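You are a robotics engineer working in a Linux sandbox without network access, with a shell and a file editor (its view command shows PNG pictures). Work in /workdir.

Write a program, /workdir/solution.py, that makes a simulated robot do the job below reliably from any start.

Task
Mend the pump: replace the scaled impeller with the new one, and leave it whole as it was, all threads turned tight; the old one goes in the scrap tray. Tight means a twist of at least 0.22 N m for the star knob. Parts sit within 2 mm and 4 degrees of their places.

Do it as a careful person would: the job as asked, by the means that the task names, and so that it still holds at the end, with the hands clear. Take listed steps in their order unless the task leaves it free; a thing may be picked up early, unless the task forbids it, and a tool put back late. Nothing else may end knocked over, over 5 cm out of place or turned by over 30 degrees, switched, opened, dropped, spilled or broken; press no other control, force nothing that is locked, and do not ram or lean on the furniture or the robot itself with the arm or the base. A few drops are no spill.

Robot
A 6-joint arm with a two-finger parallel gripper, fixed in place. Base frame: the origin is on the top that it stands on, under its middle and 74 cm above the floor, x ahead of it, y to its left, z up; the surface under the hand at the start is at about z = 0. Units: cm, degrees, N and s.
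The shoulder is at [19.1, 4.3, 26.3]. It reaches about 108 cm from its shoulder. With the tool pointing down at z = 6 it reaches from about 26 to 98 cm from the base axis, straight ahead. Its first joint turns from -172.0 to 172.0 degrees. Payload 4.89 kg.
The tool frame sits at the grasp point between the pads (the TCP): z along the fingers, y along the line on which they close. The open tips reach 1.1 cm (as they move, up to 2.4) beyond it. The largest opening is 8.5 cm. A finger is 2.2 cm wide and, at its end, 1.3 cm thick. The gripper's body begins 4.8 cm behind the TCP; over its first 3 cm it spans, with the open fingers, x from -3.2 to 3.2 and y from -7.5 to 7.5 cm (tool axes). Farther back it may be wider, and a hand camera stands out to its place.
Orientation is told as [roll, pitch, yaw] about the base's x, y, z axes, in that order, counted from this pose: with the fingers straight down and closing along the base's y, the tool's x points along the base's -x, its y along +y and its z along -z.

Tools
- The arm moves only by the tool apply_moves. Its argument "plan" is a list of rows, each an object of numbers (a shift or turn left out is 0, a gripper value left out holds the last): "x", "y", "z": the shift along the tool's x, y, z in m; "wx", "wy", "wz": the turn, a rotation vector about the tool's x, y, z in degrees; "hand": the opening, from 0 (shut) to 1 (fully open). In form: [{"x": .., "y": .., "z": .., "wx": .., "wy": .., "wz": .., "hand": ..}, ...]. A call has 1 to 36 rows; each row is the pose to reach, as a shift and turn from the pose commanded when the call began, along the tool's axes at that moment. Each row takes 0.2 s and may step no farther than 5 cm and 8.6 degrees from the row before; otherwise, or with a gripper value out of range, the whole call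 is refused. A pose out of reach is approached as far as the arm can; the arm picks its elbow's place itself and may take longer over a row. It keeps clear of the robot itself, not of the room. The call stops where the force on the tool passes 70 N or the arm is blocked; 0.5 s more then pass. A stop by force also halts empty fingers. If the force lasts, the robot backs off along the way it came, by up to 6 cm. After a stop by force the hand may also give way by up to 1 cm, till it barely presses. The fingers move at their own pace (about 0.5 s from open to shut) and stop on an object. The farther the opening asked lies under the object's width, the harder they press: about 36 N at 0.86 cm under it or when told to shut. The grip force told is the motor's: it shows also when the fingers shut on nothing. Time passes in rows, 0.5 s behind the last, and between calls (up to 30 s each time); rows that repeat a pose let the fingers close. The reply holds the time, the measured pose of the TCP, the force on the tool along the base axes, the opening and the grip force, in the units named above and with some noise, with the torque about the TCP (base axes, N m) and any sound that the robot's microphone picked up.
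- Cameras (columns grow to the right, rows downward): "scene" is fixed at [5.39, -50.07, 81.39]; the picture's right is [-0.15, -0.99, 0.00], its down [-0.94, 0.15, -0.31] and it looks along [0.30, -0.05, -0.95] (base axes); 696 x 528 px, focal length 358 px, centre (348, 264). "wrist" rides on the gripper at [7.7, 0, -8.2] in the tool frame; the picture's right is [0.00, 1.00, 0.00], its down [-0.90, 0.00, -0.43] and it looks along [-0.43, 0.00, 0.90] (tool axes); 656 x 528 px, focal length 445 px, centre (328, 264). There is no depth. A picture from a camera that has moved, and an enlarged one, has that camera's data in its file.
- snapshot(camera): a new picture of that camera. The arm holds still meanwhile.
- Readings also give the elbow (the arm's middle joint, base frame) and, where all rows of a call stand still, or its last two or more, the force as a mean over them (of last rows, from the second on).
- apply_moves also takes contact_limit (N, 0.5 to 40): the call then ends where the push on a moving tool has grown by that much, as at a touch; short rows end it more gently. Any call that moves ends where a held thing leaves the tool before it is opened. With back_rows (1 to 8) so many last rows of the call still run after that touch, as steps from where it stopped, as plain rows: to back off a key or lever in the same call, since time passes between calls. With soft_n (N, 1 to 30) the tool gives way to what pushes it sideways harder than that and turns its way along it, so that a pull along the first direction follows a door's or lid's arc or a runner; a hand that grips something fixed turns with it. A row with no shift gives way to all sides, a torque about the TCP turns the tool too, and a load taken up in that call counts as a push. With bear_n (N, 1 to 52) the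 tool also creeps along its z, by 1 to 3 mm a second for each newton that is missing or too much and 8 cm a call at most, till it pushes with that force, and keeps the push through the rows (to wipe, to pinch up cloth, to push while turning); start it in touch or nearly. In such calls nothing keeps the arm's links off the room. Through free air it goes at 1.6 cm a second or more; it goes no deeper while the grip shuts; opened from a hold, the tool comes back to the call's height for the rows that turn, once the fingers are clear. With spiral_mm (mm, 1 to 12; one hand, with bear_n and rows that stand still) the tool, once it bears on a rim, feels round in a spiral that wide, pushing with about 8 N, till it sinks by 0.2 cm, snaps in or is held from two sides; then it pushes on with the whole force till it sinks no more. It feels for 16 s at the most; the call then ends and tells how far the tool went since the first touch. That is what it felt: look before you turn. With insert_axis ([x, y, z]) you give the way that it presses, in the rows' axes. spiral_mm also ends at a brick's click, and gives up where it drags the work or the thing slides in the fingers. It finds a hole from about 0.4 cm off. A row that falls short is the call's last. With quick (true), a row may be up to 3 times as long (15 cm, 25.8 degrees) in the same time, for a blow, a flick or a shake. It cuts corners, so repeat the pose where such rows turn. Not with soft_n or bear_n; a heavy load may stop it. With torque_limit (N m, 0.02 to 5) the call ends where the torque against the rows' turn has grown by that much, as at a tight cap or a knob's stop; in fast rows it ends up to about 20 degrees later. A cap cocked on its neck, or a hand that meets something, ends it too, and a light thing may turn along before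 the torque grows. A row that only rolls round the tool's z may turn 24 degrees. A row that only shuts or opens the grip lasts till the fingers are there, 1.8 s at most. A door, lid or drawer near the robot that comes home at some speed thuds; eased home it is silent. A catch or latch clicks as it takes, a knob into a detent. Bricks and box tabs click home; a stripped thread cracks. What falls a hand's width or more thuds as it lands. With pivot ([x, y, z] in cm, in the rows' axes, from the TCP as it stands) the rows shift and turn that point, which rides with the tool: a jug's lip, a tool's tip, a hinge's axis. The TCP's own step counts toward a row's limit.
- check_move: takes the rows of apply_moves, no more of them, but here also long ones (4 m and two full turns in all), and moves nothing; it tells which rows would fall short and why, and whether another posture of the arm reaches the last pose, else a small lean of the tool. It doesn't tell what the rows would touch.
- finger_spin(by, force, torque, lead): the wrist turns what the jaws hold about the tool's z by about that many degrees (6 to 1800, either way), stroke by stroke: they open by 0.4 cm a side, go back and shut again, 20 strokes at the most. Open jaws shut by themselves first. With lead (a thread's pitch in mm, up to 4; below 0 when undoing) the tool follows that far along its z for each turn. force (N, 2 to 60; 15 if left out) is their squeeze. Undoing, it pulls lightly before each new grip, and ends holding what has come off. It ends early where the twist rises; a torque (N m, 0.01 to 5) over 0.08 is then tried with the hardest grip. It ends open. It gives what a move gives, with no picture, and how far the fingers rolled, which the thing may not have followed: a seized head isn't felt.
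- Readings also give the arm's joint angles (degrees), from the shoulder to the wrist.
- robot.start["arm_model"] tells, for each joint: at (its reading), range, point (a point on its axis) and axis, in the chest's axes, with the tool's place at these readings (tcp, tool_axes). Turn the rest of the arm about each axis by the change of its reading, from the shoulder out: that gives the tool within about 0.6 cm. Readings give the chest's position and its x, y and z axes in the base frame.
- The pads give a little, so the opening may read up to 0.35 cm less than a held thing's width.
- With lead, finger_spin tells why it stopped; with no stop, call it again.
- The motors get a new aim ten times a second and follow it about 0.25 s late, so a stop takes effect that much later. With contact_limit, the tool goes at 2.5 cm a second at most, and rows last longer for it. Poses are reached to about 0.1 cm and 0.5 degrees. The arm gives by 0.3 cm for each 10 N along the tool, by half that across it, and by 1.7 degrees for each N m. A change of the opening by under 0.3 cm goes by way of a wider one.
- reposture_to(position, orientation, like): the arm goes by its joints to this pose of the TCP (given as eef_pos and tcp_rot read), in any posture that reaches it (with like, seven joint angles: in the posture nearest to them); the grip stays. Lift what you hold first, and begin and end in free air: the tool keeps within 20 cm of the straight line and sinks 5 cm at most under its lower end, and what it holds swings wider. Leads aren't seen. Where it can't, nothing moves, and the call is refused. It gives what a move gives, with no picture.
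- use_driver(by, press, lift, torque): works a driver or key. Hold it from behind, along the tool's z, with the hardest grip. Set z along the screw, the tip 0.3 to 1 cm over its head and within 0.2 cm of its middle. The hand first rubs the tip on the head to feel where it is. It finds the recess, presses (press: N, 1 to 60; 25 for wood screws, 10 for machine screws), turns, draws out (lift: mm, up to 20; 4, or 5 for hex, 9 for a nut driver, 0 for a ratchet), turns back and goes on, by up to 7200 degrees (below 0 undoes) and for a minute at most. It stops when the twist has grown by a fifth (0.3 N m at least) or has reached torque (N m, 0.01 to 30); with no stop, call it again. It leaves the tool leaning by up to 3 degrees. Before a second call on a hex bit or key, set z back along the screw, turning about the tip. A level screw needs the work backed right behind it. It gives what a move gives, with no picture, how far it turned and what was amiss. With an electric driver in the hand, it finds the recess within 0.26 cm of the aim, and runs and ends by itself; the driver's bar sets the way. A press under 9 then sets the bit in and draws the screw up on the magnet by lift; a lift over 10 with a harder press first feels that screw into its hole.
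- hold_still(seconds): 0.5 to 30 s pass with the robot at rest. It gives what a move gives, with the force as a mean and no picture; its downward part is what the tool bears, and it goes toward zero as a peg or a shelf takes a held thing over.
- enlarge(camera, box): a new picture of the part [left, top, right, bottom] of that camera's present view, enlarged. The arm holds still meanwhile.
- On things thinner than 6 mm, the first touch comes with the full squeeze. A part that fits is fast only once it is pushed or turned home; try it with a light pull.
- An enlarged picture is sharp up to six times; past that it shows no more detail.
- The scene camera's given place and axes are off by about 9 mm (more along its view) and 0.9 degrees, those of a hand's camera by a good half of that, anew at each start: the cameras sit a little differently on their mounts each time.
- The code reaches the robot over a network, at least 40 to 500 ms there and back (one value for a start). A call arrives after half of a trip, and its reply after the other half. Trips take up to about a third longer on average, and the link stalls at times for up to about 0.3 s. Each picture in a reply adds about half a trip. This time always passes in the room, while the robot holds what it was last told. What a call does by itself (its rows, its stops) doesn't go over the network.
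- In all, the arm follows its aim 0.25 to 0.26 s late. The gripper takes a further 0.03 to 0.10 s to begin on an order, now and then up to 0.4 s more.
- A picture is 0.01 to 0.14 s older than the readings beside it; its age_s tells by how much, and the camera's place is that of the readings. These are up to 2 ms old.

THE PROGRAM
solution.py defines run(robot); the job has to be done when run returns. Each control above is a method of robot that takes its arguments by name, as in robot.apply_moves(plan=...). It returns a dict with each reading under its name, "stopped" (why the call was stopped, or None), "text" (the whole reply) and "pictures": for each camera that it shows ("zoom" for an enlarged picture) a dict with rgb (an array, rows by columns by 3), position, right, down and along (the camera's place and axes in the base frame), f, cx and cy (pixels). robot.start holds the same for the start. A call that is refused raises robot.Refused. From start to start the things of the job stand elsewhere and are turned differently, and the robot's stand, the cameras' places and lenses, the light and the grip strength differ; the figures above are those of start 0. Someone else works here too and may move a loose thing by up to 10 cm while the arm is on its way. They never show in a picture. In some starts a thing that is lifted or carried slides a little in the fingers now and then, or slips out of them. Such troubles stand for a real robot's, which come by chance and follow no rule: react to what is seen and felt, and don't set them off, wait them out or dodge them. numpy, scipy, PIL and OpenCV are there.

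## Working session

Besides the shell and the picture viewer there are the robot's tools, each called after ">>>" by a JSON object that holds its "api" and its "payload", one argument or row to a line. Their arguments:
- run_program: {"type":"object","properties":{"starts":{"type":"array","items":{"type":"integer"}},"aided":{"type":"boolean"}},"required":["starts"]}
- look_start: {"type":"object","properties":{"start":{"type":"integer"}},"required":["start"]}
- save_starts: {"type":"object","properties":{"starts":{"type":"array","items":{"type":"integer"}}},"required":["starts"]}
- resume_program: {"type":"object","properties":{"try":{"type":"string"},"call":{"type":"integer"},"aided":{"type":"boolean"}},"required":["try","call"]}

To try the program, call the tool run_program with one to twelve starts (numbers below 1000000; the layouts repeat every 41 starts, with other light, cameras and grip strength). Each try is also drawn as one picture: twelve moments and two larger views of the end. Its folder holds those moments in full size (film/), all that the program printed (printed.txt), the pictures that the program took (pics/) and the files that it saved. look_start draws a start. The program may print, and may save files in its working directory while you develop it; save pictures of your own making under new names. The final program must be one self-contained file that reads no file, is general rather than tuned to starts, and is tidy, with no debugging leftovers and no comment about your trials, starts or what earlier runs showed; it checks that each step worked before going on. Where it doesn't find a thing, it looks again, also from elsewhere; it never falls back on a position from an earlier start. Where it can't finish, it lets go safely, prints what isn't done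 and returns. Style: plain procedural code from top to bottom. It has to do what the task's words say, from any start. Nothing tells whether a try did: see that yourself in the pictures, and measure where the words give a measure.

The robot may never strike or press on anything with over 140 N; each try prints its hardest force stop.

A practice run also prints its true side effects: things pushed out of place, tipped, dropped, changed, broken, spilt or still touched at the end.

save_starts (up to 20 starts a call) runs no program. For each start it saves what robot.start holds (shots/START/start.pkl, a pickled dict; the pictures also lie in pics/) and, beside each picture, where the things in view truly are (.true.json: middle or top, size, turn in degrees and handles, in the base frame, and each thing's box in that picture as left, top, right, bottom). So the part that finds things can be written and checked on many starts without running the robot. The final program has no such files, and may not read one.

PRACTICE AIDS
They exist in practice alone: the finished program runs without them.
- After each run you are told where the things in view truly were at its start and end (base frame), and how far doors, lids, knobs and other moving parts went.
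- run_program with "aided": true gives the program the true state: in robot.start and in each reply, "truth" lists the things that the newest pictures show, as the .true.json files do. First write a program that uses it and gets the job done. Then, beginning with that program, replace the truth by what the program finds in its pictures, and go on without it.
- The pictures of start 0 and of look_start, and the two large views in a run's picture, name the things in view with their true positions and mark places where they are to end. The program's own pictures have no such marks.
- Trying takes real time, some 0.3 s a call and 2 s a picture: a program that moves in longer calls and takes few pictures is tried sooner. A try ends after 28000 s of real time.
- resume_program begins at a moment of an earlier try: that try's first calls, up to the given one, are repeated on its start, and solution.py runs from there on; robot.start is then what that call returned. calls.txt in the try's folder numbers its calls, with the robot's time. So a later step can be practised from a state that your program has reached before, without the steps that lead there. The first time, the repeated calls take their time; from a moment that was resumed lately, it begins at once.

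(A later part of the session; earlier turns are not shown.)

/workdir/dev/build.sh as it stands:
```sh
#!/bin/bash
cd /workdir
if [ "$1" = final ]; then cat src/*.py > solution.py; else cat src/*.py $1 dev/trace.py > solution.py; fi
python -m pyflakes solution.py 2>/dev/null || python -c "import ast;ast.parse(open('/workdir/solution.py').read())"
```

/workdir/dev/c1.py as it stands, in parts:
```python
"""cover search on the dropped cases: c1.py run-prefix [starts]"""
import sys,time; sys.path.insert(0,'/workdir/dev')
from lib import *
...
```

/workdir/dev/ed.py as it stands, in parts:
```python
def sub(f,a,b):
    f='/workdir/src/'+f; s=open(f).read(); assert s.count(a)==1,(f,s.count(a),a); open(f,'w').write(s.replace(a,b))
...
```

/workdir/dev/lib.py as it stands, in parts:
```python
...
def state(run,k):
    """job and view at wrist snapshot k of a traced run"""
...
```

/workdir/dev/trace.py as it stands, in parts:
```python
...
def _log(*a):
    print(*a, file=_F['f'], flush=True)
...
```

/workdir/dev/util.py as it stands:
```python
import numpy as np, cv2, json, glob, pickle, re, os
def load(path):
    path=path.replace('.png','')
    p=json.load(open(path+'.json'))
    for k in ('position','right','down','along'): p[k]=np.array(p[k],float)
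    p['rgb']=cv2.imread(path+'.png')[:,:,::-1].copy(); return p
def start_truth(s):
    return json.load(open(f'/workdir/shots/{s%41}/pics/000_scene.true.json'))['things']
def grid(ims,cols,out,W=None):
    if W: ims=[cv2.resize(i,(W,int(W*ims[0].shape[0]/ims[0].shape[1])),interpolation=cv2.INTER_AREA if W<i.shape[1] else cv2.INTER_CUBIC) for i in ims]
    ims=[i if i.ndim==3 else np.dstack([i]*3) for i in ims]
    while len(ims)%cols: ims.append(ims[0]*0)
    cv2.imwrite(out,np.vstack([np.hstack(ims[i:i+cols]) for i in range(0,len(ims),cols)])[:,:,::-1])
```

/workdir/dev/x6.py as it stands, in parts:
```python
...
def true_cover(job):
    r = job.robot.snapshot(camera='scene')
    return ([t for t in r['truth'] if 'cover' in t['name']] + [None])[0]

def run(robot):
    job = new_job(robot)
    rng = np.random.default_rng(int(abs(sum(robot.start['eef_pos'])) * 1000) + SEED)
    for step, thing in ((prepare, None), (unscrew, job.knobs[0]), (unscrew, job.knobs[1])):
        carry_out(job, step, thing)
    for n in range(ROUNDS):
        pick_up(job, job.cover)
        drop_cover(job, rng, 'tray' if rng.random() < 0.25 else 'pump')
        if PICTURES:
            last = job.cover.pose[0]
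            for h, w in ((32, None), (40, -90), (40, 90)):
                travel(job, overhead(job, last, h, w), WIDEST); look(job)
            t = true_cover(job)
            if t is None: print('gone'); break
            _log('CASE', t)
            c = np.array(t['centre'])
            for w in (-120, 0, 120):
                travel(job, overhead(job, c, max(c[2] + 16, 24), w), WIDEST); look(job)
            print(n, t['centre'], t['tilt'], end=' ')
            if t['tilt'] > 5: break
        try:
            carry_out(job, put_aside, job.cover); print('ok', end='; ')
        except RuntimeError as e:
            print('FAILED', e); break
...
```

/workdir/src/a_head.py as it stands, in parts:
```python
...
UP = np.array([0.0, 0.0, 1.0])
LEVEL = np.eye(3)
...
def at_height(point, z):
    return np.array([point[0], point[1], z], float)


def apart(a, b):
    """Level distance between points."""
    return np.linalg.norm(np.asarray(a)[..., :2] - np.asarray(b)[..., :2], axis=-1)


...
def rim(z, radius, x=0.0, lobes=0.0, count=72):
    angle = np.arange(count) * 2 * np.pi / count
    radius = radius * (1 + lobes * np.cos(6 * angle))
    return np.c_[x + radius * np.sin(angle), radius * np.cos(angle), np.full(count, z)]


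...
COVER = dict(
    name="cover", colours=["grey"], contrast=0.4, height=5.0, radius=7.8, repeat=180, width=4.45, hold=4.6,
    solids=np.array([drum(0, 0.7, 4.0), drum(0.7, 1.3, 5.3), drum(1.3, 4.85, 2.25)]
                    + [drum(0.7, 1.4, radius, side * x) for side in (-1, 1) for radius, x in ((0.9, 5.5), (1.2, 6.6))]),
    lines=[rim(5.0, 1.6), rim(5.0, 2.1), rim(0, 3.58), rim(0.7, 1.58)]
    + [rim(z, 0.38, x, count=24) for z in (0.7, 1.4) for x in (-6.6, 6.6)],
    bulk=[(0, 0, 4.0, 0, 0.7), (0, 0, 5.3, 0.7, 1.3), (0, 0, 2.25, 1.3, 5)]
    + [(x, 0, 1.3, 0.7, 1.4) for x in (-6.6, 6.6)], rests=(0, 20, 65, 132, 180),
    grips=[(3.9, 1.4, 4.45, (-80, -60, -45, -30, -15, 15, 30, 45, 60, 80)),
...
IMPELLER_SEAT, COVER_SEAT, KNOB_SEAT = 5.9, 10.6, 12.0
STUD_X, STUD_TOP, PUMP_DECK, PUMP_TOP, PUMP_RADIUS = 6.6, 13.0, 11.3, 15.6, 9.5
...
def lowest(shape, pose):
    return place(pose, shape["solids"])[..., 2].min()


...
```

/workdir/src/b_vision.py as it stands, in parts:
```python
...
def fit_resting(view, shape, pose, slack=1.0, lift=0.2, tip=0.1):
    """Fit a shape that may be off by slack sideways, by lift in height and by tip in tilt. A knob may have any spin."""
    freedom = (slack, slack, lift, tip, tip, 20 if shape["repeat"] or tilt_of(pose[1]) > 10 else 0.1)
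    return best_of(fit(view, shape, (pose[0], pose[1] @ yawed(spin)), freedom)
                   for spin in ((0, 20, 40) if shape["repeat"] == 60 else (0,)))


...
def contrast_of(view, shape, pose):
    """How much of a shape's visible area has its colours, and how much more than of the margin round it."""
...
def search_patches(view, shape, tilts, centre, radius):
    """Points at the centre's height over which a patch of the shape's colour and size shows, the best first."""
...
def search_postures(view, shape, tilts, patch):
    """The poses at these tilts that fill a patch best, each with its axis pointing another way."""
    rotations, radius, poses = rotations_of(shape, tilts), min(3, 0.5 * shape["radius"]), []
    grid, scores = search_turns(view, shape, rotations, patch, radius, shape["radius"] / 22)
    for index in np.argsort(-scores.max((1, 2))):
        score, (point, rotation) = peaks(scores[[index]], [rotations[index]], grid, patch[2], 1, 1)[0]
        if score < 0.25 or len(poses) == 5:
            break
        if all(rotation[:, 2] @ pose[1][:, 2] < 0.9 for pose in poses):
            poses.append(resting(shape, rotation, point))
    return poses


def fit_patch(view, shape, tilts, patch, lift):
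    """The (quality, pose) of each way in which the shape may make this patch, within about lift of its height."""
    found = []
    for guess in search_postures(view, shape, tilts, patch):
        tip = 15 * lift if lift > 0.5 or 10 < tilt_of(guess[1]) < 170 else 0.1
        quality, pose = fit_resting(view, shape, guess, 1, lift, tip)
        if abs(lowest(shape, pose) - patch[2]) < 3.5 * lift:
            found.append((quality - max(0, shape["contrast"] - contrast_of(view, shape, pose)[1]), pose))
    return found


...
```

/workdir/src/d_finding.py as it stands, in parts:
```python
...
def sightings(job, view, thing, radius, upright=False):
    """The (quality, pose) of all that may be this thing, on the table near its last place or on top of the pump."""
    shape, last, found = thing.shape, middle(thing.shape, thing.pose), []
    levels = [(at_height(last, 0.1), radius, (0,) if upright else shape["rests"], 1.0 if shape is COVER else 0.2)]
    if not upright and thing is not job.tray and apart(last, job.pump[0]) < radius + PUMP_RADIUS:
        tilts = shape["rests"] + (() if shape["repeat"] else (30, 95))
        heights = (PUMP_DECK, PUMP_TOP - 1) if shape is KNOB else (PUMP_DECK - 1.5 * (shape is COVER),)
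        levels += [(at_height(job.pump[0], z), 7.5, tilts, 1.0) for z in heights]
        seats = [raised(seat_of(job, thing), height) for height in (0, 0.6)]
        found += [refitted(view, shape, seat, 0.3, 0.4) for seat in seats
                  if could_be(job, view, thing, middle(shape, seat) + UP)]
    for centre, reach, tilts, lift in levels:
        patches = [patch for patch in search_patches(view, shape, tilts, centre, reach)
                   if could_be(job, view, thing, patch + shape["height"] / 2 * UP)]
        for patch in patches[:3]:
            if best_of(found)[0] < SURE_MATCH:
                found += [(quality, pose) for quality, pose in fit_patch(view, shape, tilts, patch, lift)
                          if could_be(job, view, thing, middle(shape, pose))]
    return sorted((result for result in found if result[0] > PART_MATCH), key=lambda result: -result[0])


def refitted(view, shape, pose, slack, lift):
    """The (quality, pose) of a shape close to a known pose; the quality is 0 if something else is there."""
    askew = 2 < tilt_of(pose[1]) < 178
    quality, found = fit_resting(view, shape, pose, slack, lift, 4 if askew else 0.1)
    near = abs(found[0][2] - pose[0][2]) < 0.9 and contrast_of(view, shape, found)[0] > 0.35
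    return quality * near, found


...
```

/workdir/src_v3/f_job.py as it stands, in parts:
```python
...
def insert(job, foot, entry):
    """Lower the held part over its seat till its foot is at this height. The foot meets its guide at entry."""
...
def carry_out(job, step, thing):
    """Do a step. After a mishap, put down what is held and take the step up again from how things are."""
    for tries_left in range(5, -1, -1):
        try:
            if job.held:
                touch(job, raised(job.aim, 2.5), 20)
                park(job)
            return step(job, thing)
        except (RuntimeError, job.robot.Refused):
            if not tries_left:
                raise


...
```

View /tmp/m.png

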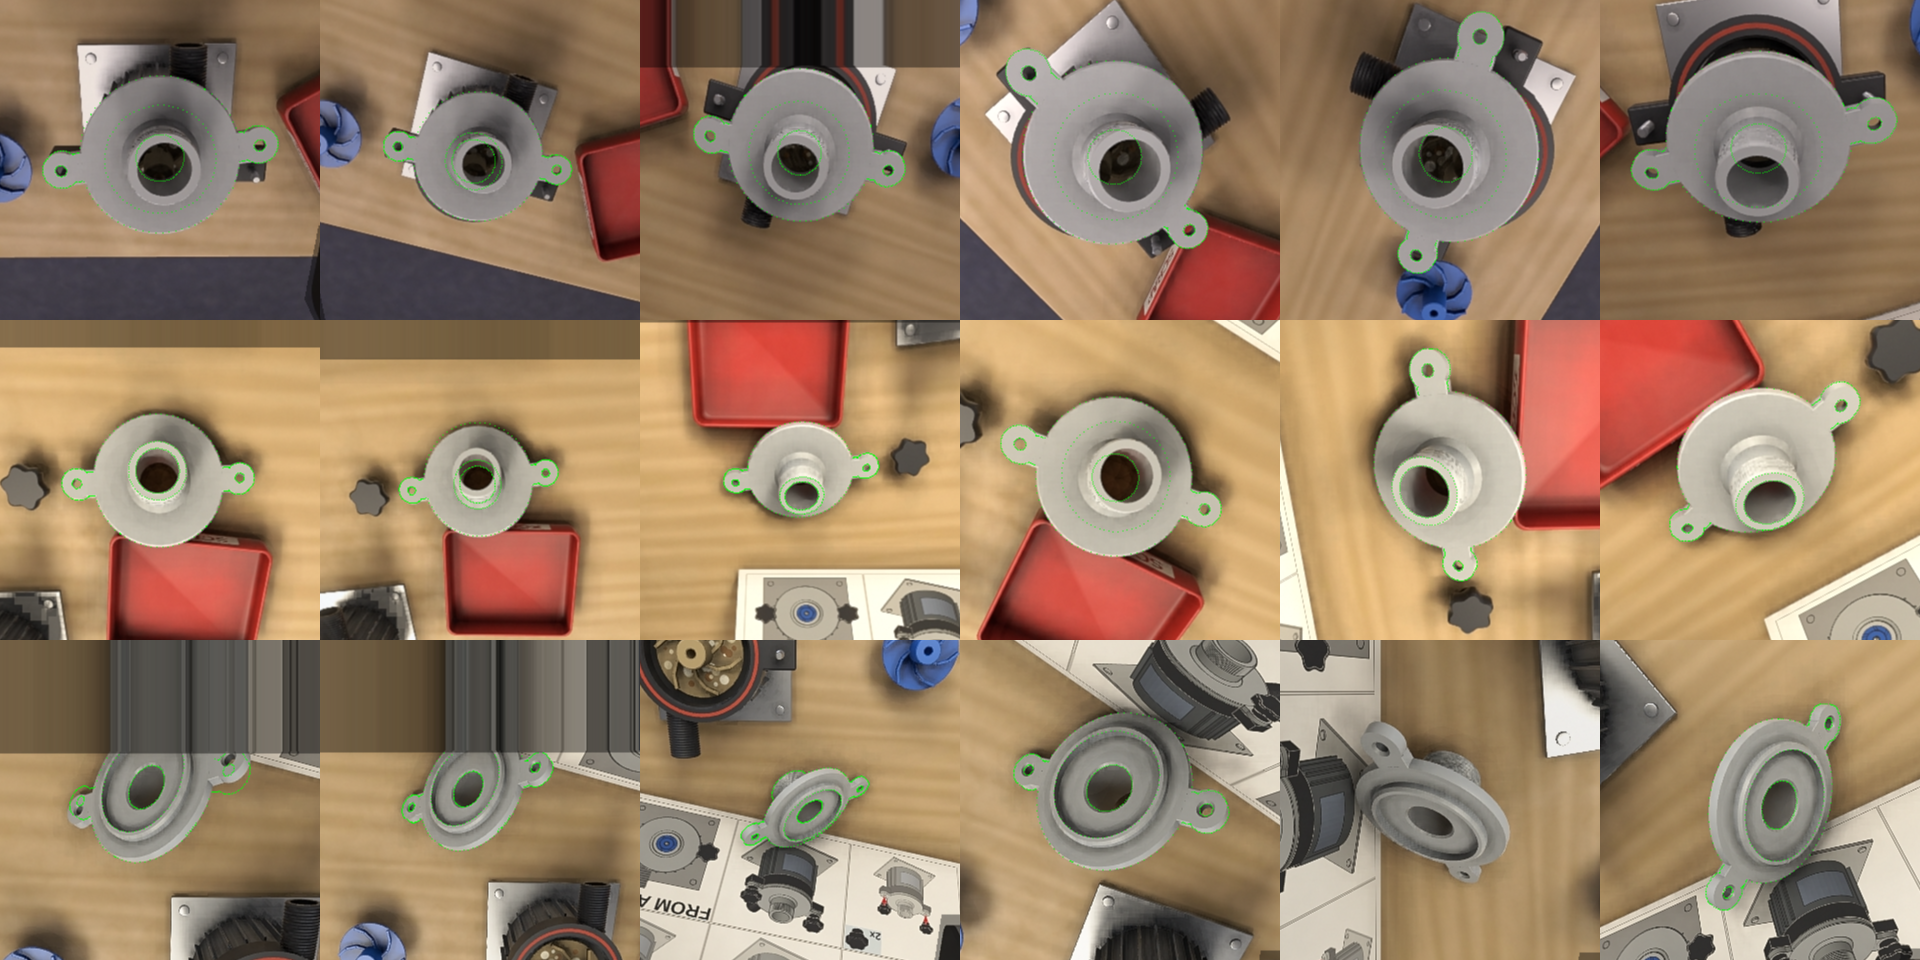

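```bash
cd /workdir; cat > /tmp/e.py <<'E'
import sys; sys.path.insert(0,'/workdir/dev')
from ed import *
sub('b_vision.py','''    for index in np.argsort(-scores.max((1, 2))):
''','''    count, spacing = (24, 0.985) if shape is COVER else (5, 0.9)
    for index in np.argsort(-scores.max((1, 2))):
''')
sub('b_vision.py','len(poses) == 5','len(poses) == count')
sub('b_vision.py','pose[1][:, 2] < 0.9 for','pose[1][:, 2] < spacing for')
sub('a_head.py','rests=(0, 20, 65, 132, 180)','rests=(0, 12, 28, 65, 132, 180)')
E
python /tmp/e.py; time python dev/c1.py 025 25 20 35 14 0
```

```text
25 0.00/0.55!! 28s | 0.67/0.68!! 17s | 0.88/0.62(0.2,0) 10s | 0.00/0.54!! 20s | 0.00/0.63!! 20s | 0.00/0.61!! 7s
20 0.88/0.62(0.2,1) 6s | 0.85/0.67(0.2,1) 6s | 0.87/0.63(0.1,0) 7s | 0.61/0.66!! 6s | 0.90/0.63(0.1,1) 6s | 0.87/0.56(0.2,0) 5s
35 0.68/0.56(0.3,-1) 13s | 0.85/0.60(0.1,0) 6s | 0.85/0.60(0.1,1) 6s | 0.86/0.00(0.2,1) 6s | 0.66/0.00(0.1,0) 5s | 0.77/0.00(0.1,0) 5s
14 0.68/0.54(0.3,0) 11s | 0.82/0.58(0.1,-0) 6s | 0.91/0.59(0.2,-0) 6s | 0.68/0.00(0.1,1) 5s | 0.63/0.00(0.1,1) 5s | 0.70/0.00(0.1,-0) 5s
0 0.00/0.00!! 10s | 0.00/0.00!! 10s | 0.86/0.58(0.1,0) 6s | 0.73/0.00(0.1,-0) 5s | 0.71/0.00(0.1,-0) 5s | 0.85/0.00(0.1,-0) 5s
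real	2m19.535s
user	4m17.225s
sys	0m1.547s
```

```bash
cd /workdir; cat > /tmp/a.py <<'E'
import sys; sys.path.insert(0,'/workdir/dev')
from lib import *
for s,ref,ks in ((25,-3,(-5,-4,-2,-1,0)),(20,-3,(-2,))):
    run=f'025_start{s}'; n=len(glob.glob(f'/workdir/runs/{run}/st/*.pkl'))
    job,view=state(run,n+ref); job.cover.lost=True
    c=np.array([t for t in job.truth if 'cover' in t['name']][0]['centre']); job.cover.pose=(c-2.5*UP,LEVEL)
    true=sightings(job,view,job.cover,5)[0][1]; print('true',true[0],lowest(COVER,true),true[1][:,2])
    z=9.8 if s==25 else 0.1
    for k in ks:
        job,view=state(run,n+k)
        q,p=refitted(view,COVER,true,1,0.2)
        ps=search_patches(view,COVER,COVER['rests'],at_height(c,z),5)
        print(k,'q at truth %.2f'%q,contrast_of(view,COVER,p),'patch off',[np.round(apart(x,c),1) for x in ps])
        G=search_postures(view,COVER,COVER['rests'],ps[0]); out=[]
        for g in G:
            e=np.degrees(np.arccos(g[1][:,2]@true[1][:,2]))
            if e<25:
                q,p=fit_resting(view,COVER,g,1,1,15); out.append('%.0f/%.1f/%.1f->%.2f,%.0f'%(e,apart(g[0],true[0]),g[0][2]-true[0][2],q,np.degrees(np.arccos(p[1][:,2]@true[1][:,2]))))
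        print('   ',len(G),out)
E
python /tmp/a.py
```

```text
true [39.83 29.14 12.04] 11.138894905410613 [-0.04 -0.22  0.97]
-5 q at truth 0.92 (np.float32(0.845801), np.float32(0.66460156)) patch off [np.float64(2.4)]
    24 ['22/0.1/0.4->0.31,23', '17/0.3/-0.4->0.43,15', '15/0.3/-0.4->0.35,11', '23/0.3/-0.4->0.44,18']
-4 q at truth 0.87 (np.float32(0.86921775), np.float32(0.5532963)) patch off [np.float64(0.4)]
    24 ['23/0.5/-0.4->0.60,14', '17/0.5/-0.4->0.39,11', '22/0.1/0.4->0.40,20', '15/0.5/-0.4->0.40,8', '5/0.6/-1.4->0.66,1', '17/0.6/-1.4->0.63,9', '25/1.0/-1.4->0.36,28', '8/0.8/-1.4->0.43,8']
-2 q at truth 0.91 (np.float32(0.8949625), np.float32(0.59779215)) patch off [np.float64(0.6)]
    24 ['20/0.2/-0.4->0.40,14', '15/0.2/-0.4->0.43,14', '21/0.5/-1.3->0.40,13', '16/0.3/0.4->0.30,17', '5/0.5/-1.4->0.52,0', '22/1.0/-1.4->0.36,25']
-1 q at truth 0.90 (np.float32(0.87080675), np.float32(0.7771213)) patch off [np.float64(0.4)]
    24 ['19/0.3/0.4->0.32,17', '15/0.4/-0.4->0.30,10', '16/0.6/-1.3->0.40,9', '20/0.2/0.4->0.18,20', '5/0.3/-1.4->0.60,0', '24/0.7/-1.4->0.36,21', '8/0.5/-1.4->0.59,0']
0 q at truth 0.89 (np.float32(0.94453573), np.float32(0.87171113)) patch off [np.float64(0.8)]
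    24 ['19/0.6/-1.3->0.38,13', '19/0.3/0.4->0.37,16', '13/0.6/-2.2->0.45,17', '25/0.4/-1.4->0.33,28', '8/0.5/-1.4->0.53,5', '21/0.2/-1.4->0.38,20', '11/0.4/-1.4->0.28,7', '20/0.2/-0.4->0.48,6', '15/0.1/-0.4->0.42,10']
true [ 13.26 -47.96   1.42] 0.02956409141189109 [-0.35  0.04  0.94]
-2 q at truth 0.89 (np.float32(0.8725808), np.float32(0.8344281)) patch off [np.float64(0.6)]
    24 ['10/0.2/-0.5->0.61,8', '13/0.1/-0.5->0.60,11', '12/0.1/0.6->0.59,6', '8/0.3/0.6->0.60,8', '17/0.1/0.6->0.51,10', '25/0.1/-0.4->0.43,21', '22/0.5/1.3->0.32,22', '22/0.0/-0.4->0.43,19', '20/0.1/-1.3->0.53,16']
```

```bash
cd /workdir; cat > /tmp/e.py <<'E'
import sys; sys.path.insert(0,'/workdir/dev')
from ed import *
sub('b_vision.py','(24, 0.985) if','(40, 0.992) if')
sub('b_vision.py','''        quality, pose = fit_resting(view, shape, guess, 1, lift, tip)
''','''        quality, pose = fit_resting(view, shape, guess, 1, lift, tip)
        if shape is COVER:
            quality, pose = fit_resting(view, shape, pose, 1, lift, tip)
''')
sub('a_head.py','rim(0, 3.58),','rim(0, 3.58, count=144),')
sub('a_head.py','rests=(0, 12, 28, 65, 132, 180)','rests=(0, 10, 20, 35, 65, 132, 180)')
sub('d_finding.py','(PUMP_DECK - 1.5 * (shape is COVER),)','(COVER_SEAT if shape is COVER else PUMP_DECK,)')
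E
python /tmp/e.py; time python dev/c1.py 025 25 20 35 14 12
```

```text
25 0.91/0.00(0.1,-0) 27s | 0.88/0.68(0.1,-0) 26s | 0.88/0.56(0.2,0) 40s | 0.60/0.00(0.2,0) 10s | 0.61/0.00(0.3,-7) 45s | 0.89/0.55(0.1,-0) 14s
20 0.88/0.64(0.2,1) 14s | 0.86/0.68(0.2,1) 15s | 0.88/0.61(0.1,0) 13s | 0.89/0.60(0.2,1) 14s | 0.90/0.60(0.1,1) 14s | 0.87/0.53(0.2,0) 14s
35 0.89/0.54(0.2,0) 15s | 0.88/0.62(0.2,1) 15s | 0.86/0.67(0.2,1) 13s | 0.89/0.54(0.1,1) 13s | 0.56/0.00(0.2,1) 12s | 0.81/0.50(0.1,0) 12s
14 0.81/0.00(0.4,0) 10s | 0.82/0.58(0.1,-0) 12s | 0.92/0.58(0.2,-0) 11s | 0.84/0.51(0.1,-0) 15s | 0.69/0.00(0.1,-0) 14s | 0.85/0.00(0.1,-0) 15s
12 0.85/0.60(0.2,-1) 14s | 0.88/0.72(0.2,-1) 13s | 0.85/0.56(0.1,-1) 13s | 0.84/0.63(0.1,-1) 12s | 0.91/0.00(0.0,-0) 13s | 0.88/0.00(0.1,-0) 14s
real	4m9.196s
user	7m58.961s
sys	0m1.983s
```

```bash
cd /workdir; sed -i 's/^SEED, ROUNDS, PICTURES = .*/SEED, ROUNDS, PICTURES = 1, 3, False/' dev/x6.py; python - <<'E'
s=open('/workdir/dev/x6.py').read()
s=s.replace("""        try:
            carry_out(job, put_aside, job.cover); print('ok', end='; ')""","""        t = true_cover(job); _log('CASE', t); print(t and (t['centre'], t['tilt']), end=' ')
        try:
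            carry_out(job, put_aside, job.cover); print('ok', end='; ')""")
s=s.replace("for tries","for tries")
open('/workdir/dev/x6.py','w').write(s)
E
dev/build.sh dev/x6.py
```

```text
(no output)
```

>>> {"api": "run_program", "payload": {
  "starts": [12,16,22,33,35,14],
  "aided": true
}}

```text
start 12: the program ran to its end; ended at 916 s after 191 calls; force stops 0; side effects: none; picture: runs/026_start12/film.png
truly, at the start (base frame, cm): new impeller middle [65.5, 18.3, 3.5], turned 148.0 degrees; pump cover middle [50.0, 25.5, 13.1], turned 180.0 degrees; star knob middle [56.6, 25.5, 13.3], turned 180.0 degrees; star knob middle [43.4, 25.5, 13.3], turned 180.0 degrees; scaled impeller middle [50.0, 25.5, 9.4], turned 180.0 degrees; pump scrap top [34.7, 27.5, 0.4], turned -170.0 degrees; scrap tray middle [34.7, 27.5, 1.8], turned -170.0 degrees
truly, at the end (base frame, cm): new impeller middle [65.5, 18.5, 3.5], turned 149.0 degrees; pump cover middle [77.8, 25.6, 2.5], turned -180.0 degrees; star knob middle [66.0, 34.5, 1.4], turned -75.0 degrees; star knob middle [34.4, 8.5, 1.8], turned -112.0 degrees; scaled impeller middle [50.0, 25.5, 9.4], turned 180.0 degrees; pump scrap top [34.5, 27.5, 0.4], turned -170.0 degrees; leaflet middle [64.0, -6.0, 13.3], turned -173.0 degrees; scrap tray middle [34.5, 27.5, 1.8], turned -170.0 degrees
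([29.9, 28.8, 2.9], 180) ok; ([31.0, 3.5, 3.2], 147) ok; ([49.1, 23.1, 14.4], 13) ok;

start 16: the program ran to its end; ended at 1106 s after 206 calls; force stops 0; side effects: none; picture: runs/026_start16/film.png
truly, at the start (base frame, cm): new impeller middle [28.2, -77.8, 3.5], turned -82.0 degrees; pump cover middle [25.5, -60.0, 13.1], turned 90.0 degrees; star knob middle [25.5, -66.6, 13.4], turned 90.0 degrees; star knob middle [25.5, -53.4, 13.4], turned 90.0 degrees; scaled impeller middle [25.5, -60.0, 9.4], turned 90.0 degrees; pump scrap top [14.6, -44.1, 0.4], turned 121.0 degrees
truly, at the end (base frame, cm): new impeller middle [28.3, -77.8, 3.5], turned -81.0 degrees; pump cover middle [32.7, -23.1, 2.5], turned -9.0 degrees; star knob middle [2.4, -52.9, 1.4], turned -142.0 degrees; star knob middle [26.5, -33.7, 1.4], turned -180.0 degrees; scaled impeller middle [25.5, -60.0, 9.4], turned 90.0 degrees; pump scrap top [15.2, -43.0, 0.4], turned 121.0 degrees; rubber gasket middle [28.5, 18.0, 1.9], turned 90.0 degrees; gasket rest middle [28.5, 18.0, 0.9], turned 90.0 degrees; scrap tray middle [15.2, -43.0, 1.8], turned 121.0 degrees; face ring middle [13.5, 18.0, 0.6], turned 90.0 degrees
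([9.9, -73.0, 2.5], 180) ok; ([7.3, -66.7, 3.2], 132) ok; ([17.8, -40.6, 2.9], 180) ok;

start 22: the program ran to its end; ended at 1120 s after 243 calls; force stops 0; side effects: none; picture: runs/026_start22/film.png
truly, at the start (base frame, cm): new impeller middle [80.4, 13.6, 3.5], turned -143.0 degrees; pump cover middle [55.0, 25.5, 13.1], turned -180.0 degrees; star knob middle [61.6, 25.5, 13.3], turned -180.0 degrees; star knob middle [48.4, 25.5, 13.3], turned -180.0 degrees; pump scrap top [34.2, 25.8, 0.4], turned 169.0 degrees; leaflet middle [64.6, -13.2, 13.3], turned -172.0 degrees
truly, at the end (base frame, cm): new impeller middle [80.4, 13.6, 3.5], turned -143.0 degrees; pump cover middle [86.0, 26.5, 2.5], turned 15.0 degrees; star knob middle [67.9, 12.6, 1.4], turned 150.0 degrees; star knob middle [72.9, 25.6, 1.4], turned -90.0 degrees; scaled impeller middle [55.0, 25.5, 9.4], turned -180.0 degrees; pump scrap top [34.2, 25.8, 0.4], turned 169.0 degrees; leaflet middle [64.6, -13.3, 13.3], turned -172.0 degrees
([61.9, 5.6, 2.8], 175) ok; ([63.8, 1.5, 2.5], 180) ok; ([55.0, 25.5, 13.1], 0) ok;

start 33: the program ran to its end; ended at 933 s after 192 calls; force stops 0; side effects: none; picture: runs/026_start33/film.png
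truly, at the start (base frame, cm): new impeller middle [80.6, -43.8, 3.5], turned 7.0 degrees; pump cover middle [60.5, -24.4, 13.1], turned 135.0 degrees; star knob middle [65.1, -29.0, 13.3], turned 135.0 degrees; star knob middle [55.8, -19.7, 13.3], turned 135.0 degrees; pump scrap top [42.2, -12.7, 0.4], turned -42.0 degrees; leaflet middle [44.4, -58.2, 13.3], turned 122.0 degrees
truly, at the end (base frame, cm): new impeller middle [80.6, -43.8, 3.5], turned 7.0 degrees; pump cover middle [65.5, -46.4, 2.5], turned 132.0 degrees; star knob middle [75.6, -34.5, 1.4], turned -135.0 degrees; star knob middle [31.6, -24.4, 1.4], turned 15.0 degrees; scaled impeller middle [60.5, -24.4, 9.4], turned 135.0 degrees; pump scrap top [42.2, -12.8, 0.4], turned -42.0 degrees; leaflet middle [44.2, -58.5, 13.3], turned 123.0 degrees; scrap tray middle [42.2, -12.8, 1.8], turned -42.0 degrees
([50.6, -39.9, 3.2], 132) ok; ([56.5, -24.2, 14.6], 19) ok; ([41.6, -12.5, 4.0], 13) ok;

start 35: the program ran to its end; ended at 732 s after 131 calls; force stops 0; side effects: none; picture: runs/026_start35/film.png
truly, at the start (base frame, cm): new impeller middle [64.1, 20.7, 3.5], turned -117.0 degrees; pump cover middle [45.0, 20.5, 13.1], turned 180.0 degrees; star knob middle [51.6, 20.5, 13.3], turned 180.0 degrees; star knob middle [38.4, 20.5, 13.3], turned 180.0 degrees; scaled impeller middle [45.0, 20.5, 9.4], turned 180.0 degrees; pump scrap top [26.0, 23.8, 0.4], turned -55.0 degrees
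truly, at the end (base frame, cm): new impeller middle [64.1, 20.7, 3.5], turned -117.0 degrees; pump cover middle [77.8, 12.1, 2.5], turned -28.0 degrees; star knob middle [73.0, 26.5, 1.4], turned -90.0 degrees; star knob middle [85.1, 22.5, 1.4], turned 90.0 degrees; scaled impeller middle [45.0, 20.5, 9.4], turned 180.0 degrees; pump scrap top [26.0, 23.8, 0.4], turned -55.0 degrees; leaflet middle [50.2, -8.4, 13.3], turned 167.0 degrees
([58.5, 9.6, 2.5], 180) ok;  line 1122, in take
    draw_up(job)
    ~~~~~~~^^^^^
  File "solution.py", line 1507, in g
    r = f(*a, **k)
  File "solution.py", line 1108, in draw_up
    raise RuntimeError(f"the {thing.shape['name']} does not come up with the fingers")
RuntimeError: the cover does not come up with the fingers

start 14: the program ran to its end; ended at 801 s after 177 calls; force stops 0; side effects: none; picture: runs/026_start14/film.png
truly, at the start (base frame, cm): new impeller middle [50.0, 16.1, 3.5], turned -175.0 degrees; pump cover middle [50.0, 30.5, 13.1], turned -180.0 degrees; star knob middle [56.6, 30.5, 13.3], turned -180.0 degrees; star knob middle [43.4, 30.5, 13.3], turned -180.0 degrees; scaled impeller middle [50.0, 30.5, 9.4], turned 180.0 degrees; pump scrap top [35.0, 20.4, 0.4], turned -173.0 degrees; leaflet middle [56.2, -7.3, 13.3], turned -177.0 degrees
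truly, at the end (base frame, cm): new impeller middle [50.0, 16.1, 3.5], turned -175.0 degrees; pump cover middle [71.0, 24.5, 2.5], turned -12.0 degrees; star knob middle [83.9, 31.6, 1.4], turned 150.0 degrees; star knob middle [32.0, 35.5, 1.4], turned -180.0 degrees; scaled impeller middle [50.0, 30.5, 9.4], turned 180.0 degrees; pump scrap top [34.6, 20.6, 0.4], turned -173.0 degrees; leaflet middle [56.2, -7.3, 13.3], turned -177.0 degrees; scrap tray middle [34.6, 20.6, 1.8], turned -173.0 degrees
([31.7, 22.9, 3.6], 131) ok; ([49.6, 29.4, 14.5], 12) ok; ([49.5, 30.5, 15.1], 0) ok;
```

```bash
cd /workdir; ls; ls src dev; wc -l src/*; cat dev/build.sh; dev/E 026 200 | head -100
```

```text
dev
keep
pics
runs
shots
solution.py
src
src_v1
src_v2
src_v3
start0
dev:
E
L
a.png
b.png
b1.py
b2.py
b3.py
b4.py
b5.py
b6.py
b7.py
b8.py
base.py
build.sh
c1.py
cal12.npy
cases.py
drop.py
ed.py
fallback1.py
geo.py
lib.py
m0.png
m12.png
m18.png
m24.png
m30.png
m36.png
m6.png
mont.py
show.py
showlog.py
stats.py
t1.py
t10.py
t11.py
t12.py
t13.py
t14.py
t2.py
t3.py
t4.py
t5.py
t6.py
t7.py
t8.py
t9.py
trace.py
util.py
vis0.py
x1.py
x2.py
x3.py
x4.py
x5.py
x6.py

src:
a_head.py
b_vision.py
c_motion.py
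d_finding.py
e_handling.py
f_job.py
  206 src/a_head.py
  317 src/b_vision.py
  204 src/c_motion.py
  277 src/d_finding.py
  178 src/e_handling.py
  243 src/f_job.py
 1425 total
#!/bin/bash
cd /workdir
if [ "$1" = final ]; then cat src/*.py > solution.py; else cat src/*.py $1 dev/trace.py > solution.py; fi
python -m pyflakes solution.py 2>/dev/null || python -c "import ast;ast.parse(open('/workdir/solution.py').read())"
== 026_start12
157: INJECT pump 6.8
     TRUE pump cover [29.7, 28.8] y72.0 t180 z2.8
     TRUE pump cover [29.8, 28.8] y72.0 t180 z2.9
262: INJECT pump 8.7
     TRUE pump cover [31.0, 3.5] y179.0 t147 z-3.6
     TRUE pump cover [31.6, 6.1] y-160.0 t131 z-3.8 ; star knob [34.4, 8.5] y-113.0 t90 z-0.8
361: INJECT pump 4.0
     TRUE pump cover [49.1, 23.1] y179.0 t13 z12.8
     TRUE pump cover [78.0, 25.5] y-179.0 t0 z15.8
== 026_start14
161: INJECT tray 20.5
     TRUE pump cover [31.8, 22.8] y-109.0 t134 z-1.1
     TRUE pump cover [57.6, 27.6] y123.0 t107 z10.1
247: INJECT pump 3.7
     TRUE pump cover [49.6, 29.4] y7.0 t12 z10.2
     TRUE pump cover [49.6, 29.4] y7.0 t12 z12.7
291: SLIP
     TRUE pump cover [69.1, 23.7] y-18.0 t0 z0.0
296: !put_aside RuntimeError('the cover has slipped out of the fingers')
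338: INJECT pump 2.8
     TRUE pump cover [49.4, 30.6] y0.0 t0 z12.6
     TRUE pump cover [49.4, 30.5] y0.0 t0 z15.1
== 026_start16
159: INJECT pump 6.8
     TRUE pump cover [9.9, -73.0] y154.0 t180 z0.0
     TRUE pump cover [9.9, -72.8] y154.0 t180 z0.0
266: INJECT pump 4.8
     TRUE pump cover [7.3, -66.7] y-71.0 t132 z-2.6
     TRUE pump cover [7.2, -66.4] y-71.0 t132 z-3.4
381: INJECT tray 15.1
     TRUE pump cover [17.8, -40.6] y-62.0 t180 z0.4 ; scrap tray [15.2, -43.0] y121.0 t0 z0.0
     TRUE pump cover [17.7, -40.5] y-62.0 t180 z0.4
== 026_start22
161: INJECT pump 5.8
     TRUE pump cover [61.9, 5.6] y160.0 t175 z-0.5 ; scaled impeller [55.0, 25.5] y-180.0 t0 z5.9
     TRUE pump cover [61.7, 5.8] y161.0 t180 z0.0
377: INJECT pump 4.8
     TRUE pump cover [63.8, 1.5] y-143.0 t180 z0.0
     TRUE pump cover [63.8, 1.5] y-143.0 t180 z2.5
480: INJECT pump 3.3
     TRUE pump cover [54.9, 25.4] y20.0 t0 z10.6
     TRUE pump cover [54.9, 25.4] y20.0 t0 z13.0
== 026_start33
159: INJECT pump 6.0
     TRUE pump cover [50.6, -39.9] y169.0 t132 z-4.7
     TRUE pump cover [51.1, -39.9] y170.0 t132 z-4.0
246: INJECT pump 5.8
     TRUE pump cover [56.6, -24.3] y129.0 t19 z10.3
     TRUE pump cover [56.4, -24.4] y129.0 t18 z11.2
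285: !put_aside RuntimeError('the cover does not come up with the fingers')
369: INJECT tray 29.3
     TRUE pump cover [41.6, -12.5] y141.0 t13 z-0.2
     TRUE pump cover [41.7, -12.5] y141.0 t13 z-0.3
== 026_start35
159: INJECT pump 7.6
     TRUE pump cover [58.5, 9.5] y113.0 t180 z0.0
     TRUE pump cover [58.6, 9.5] y113.0 t180 z2.4
196: SLIP
     TRUE pump cover [70.1, 5.7] y35.0 t131 z-4.1 ; leaflet [50.2, -8.4] y167.0 t0 z0.0
202: !put_aside RuntimeError('the cover has slipped out of the fingers')
285: !pick_up RuntimeError('the cover does not come up with the fingers')
```

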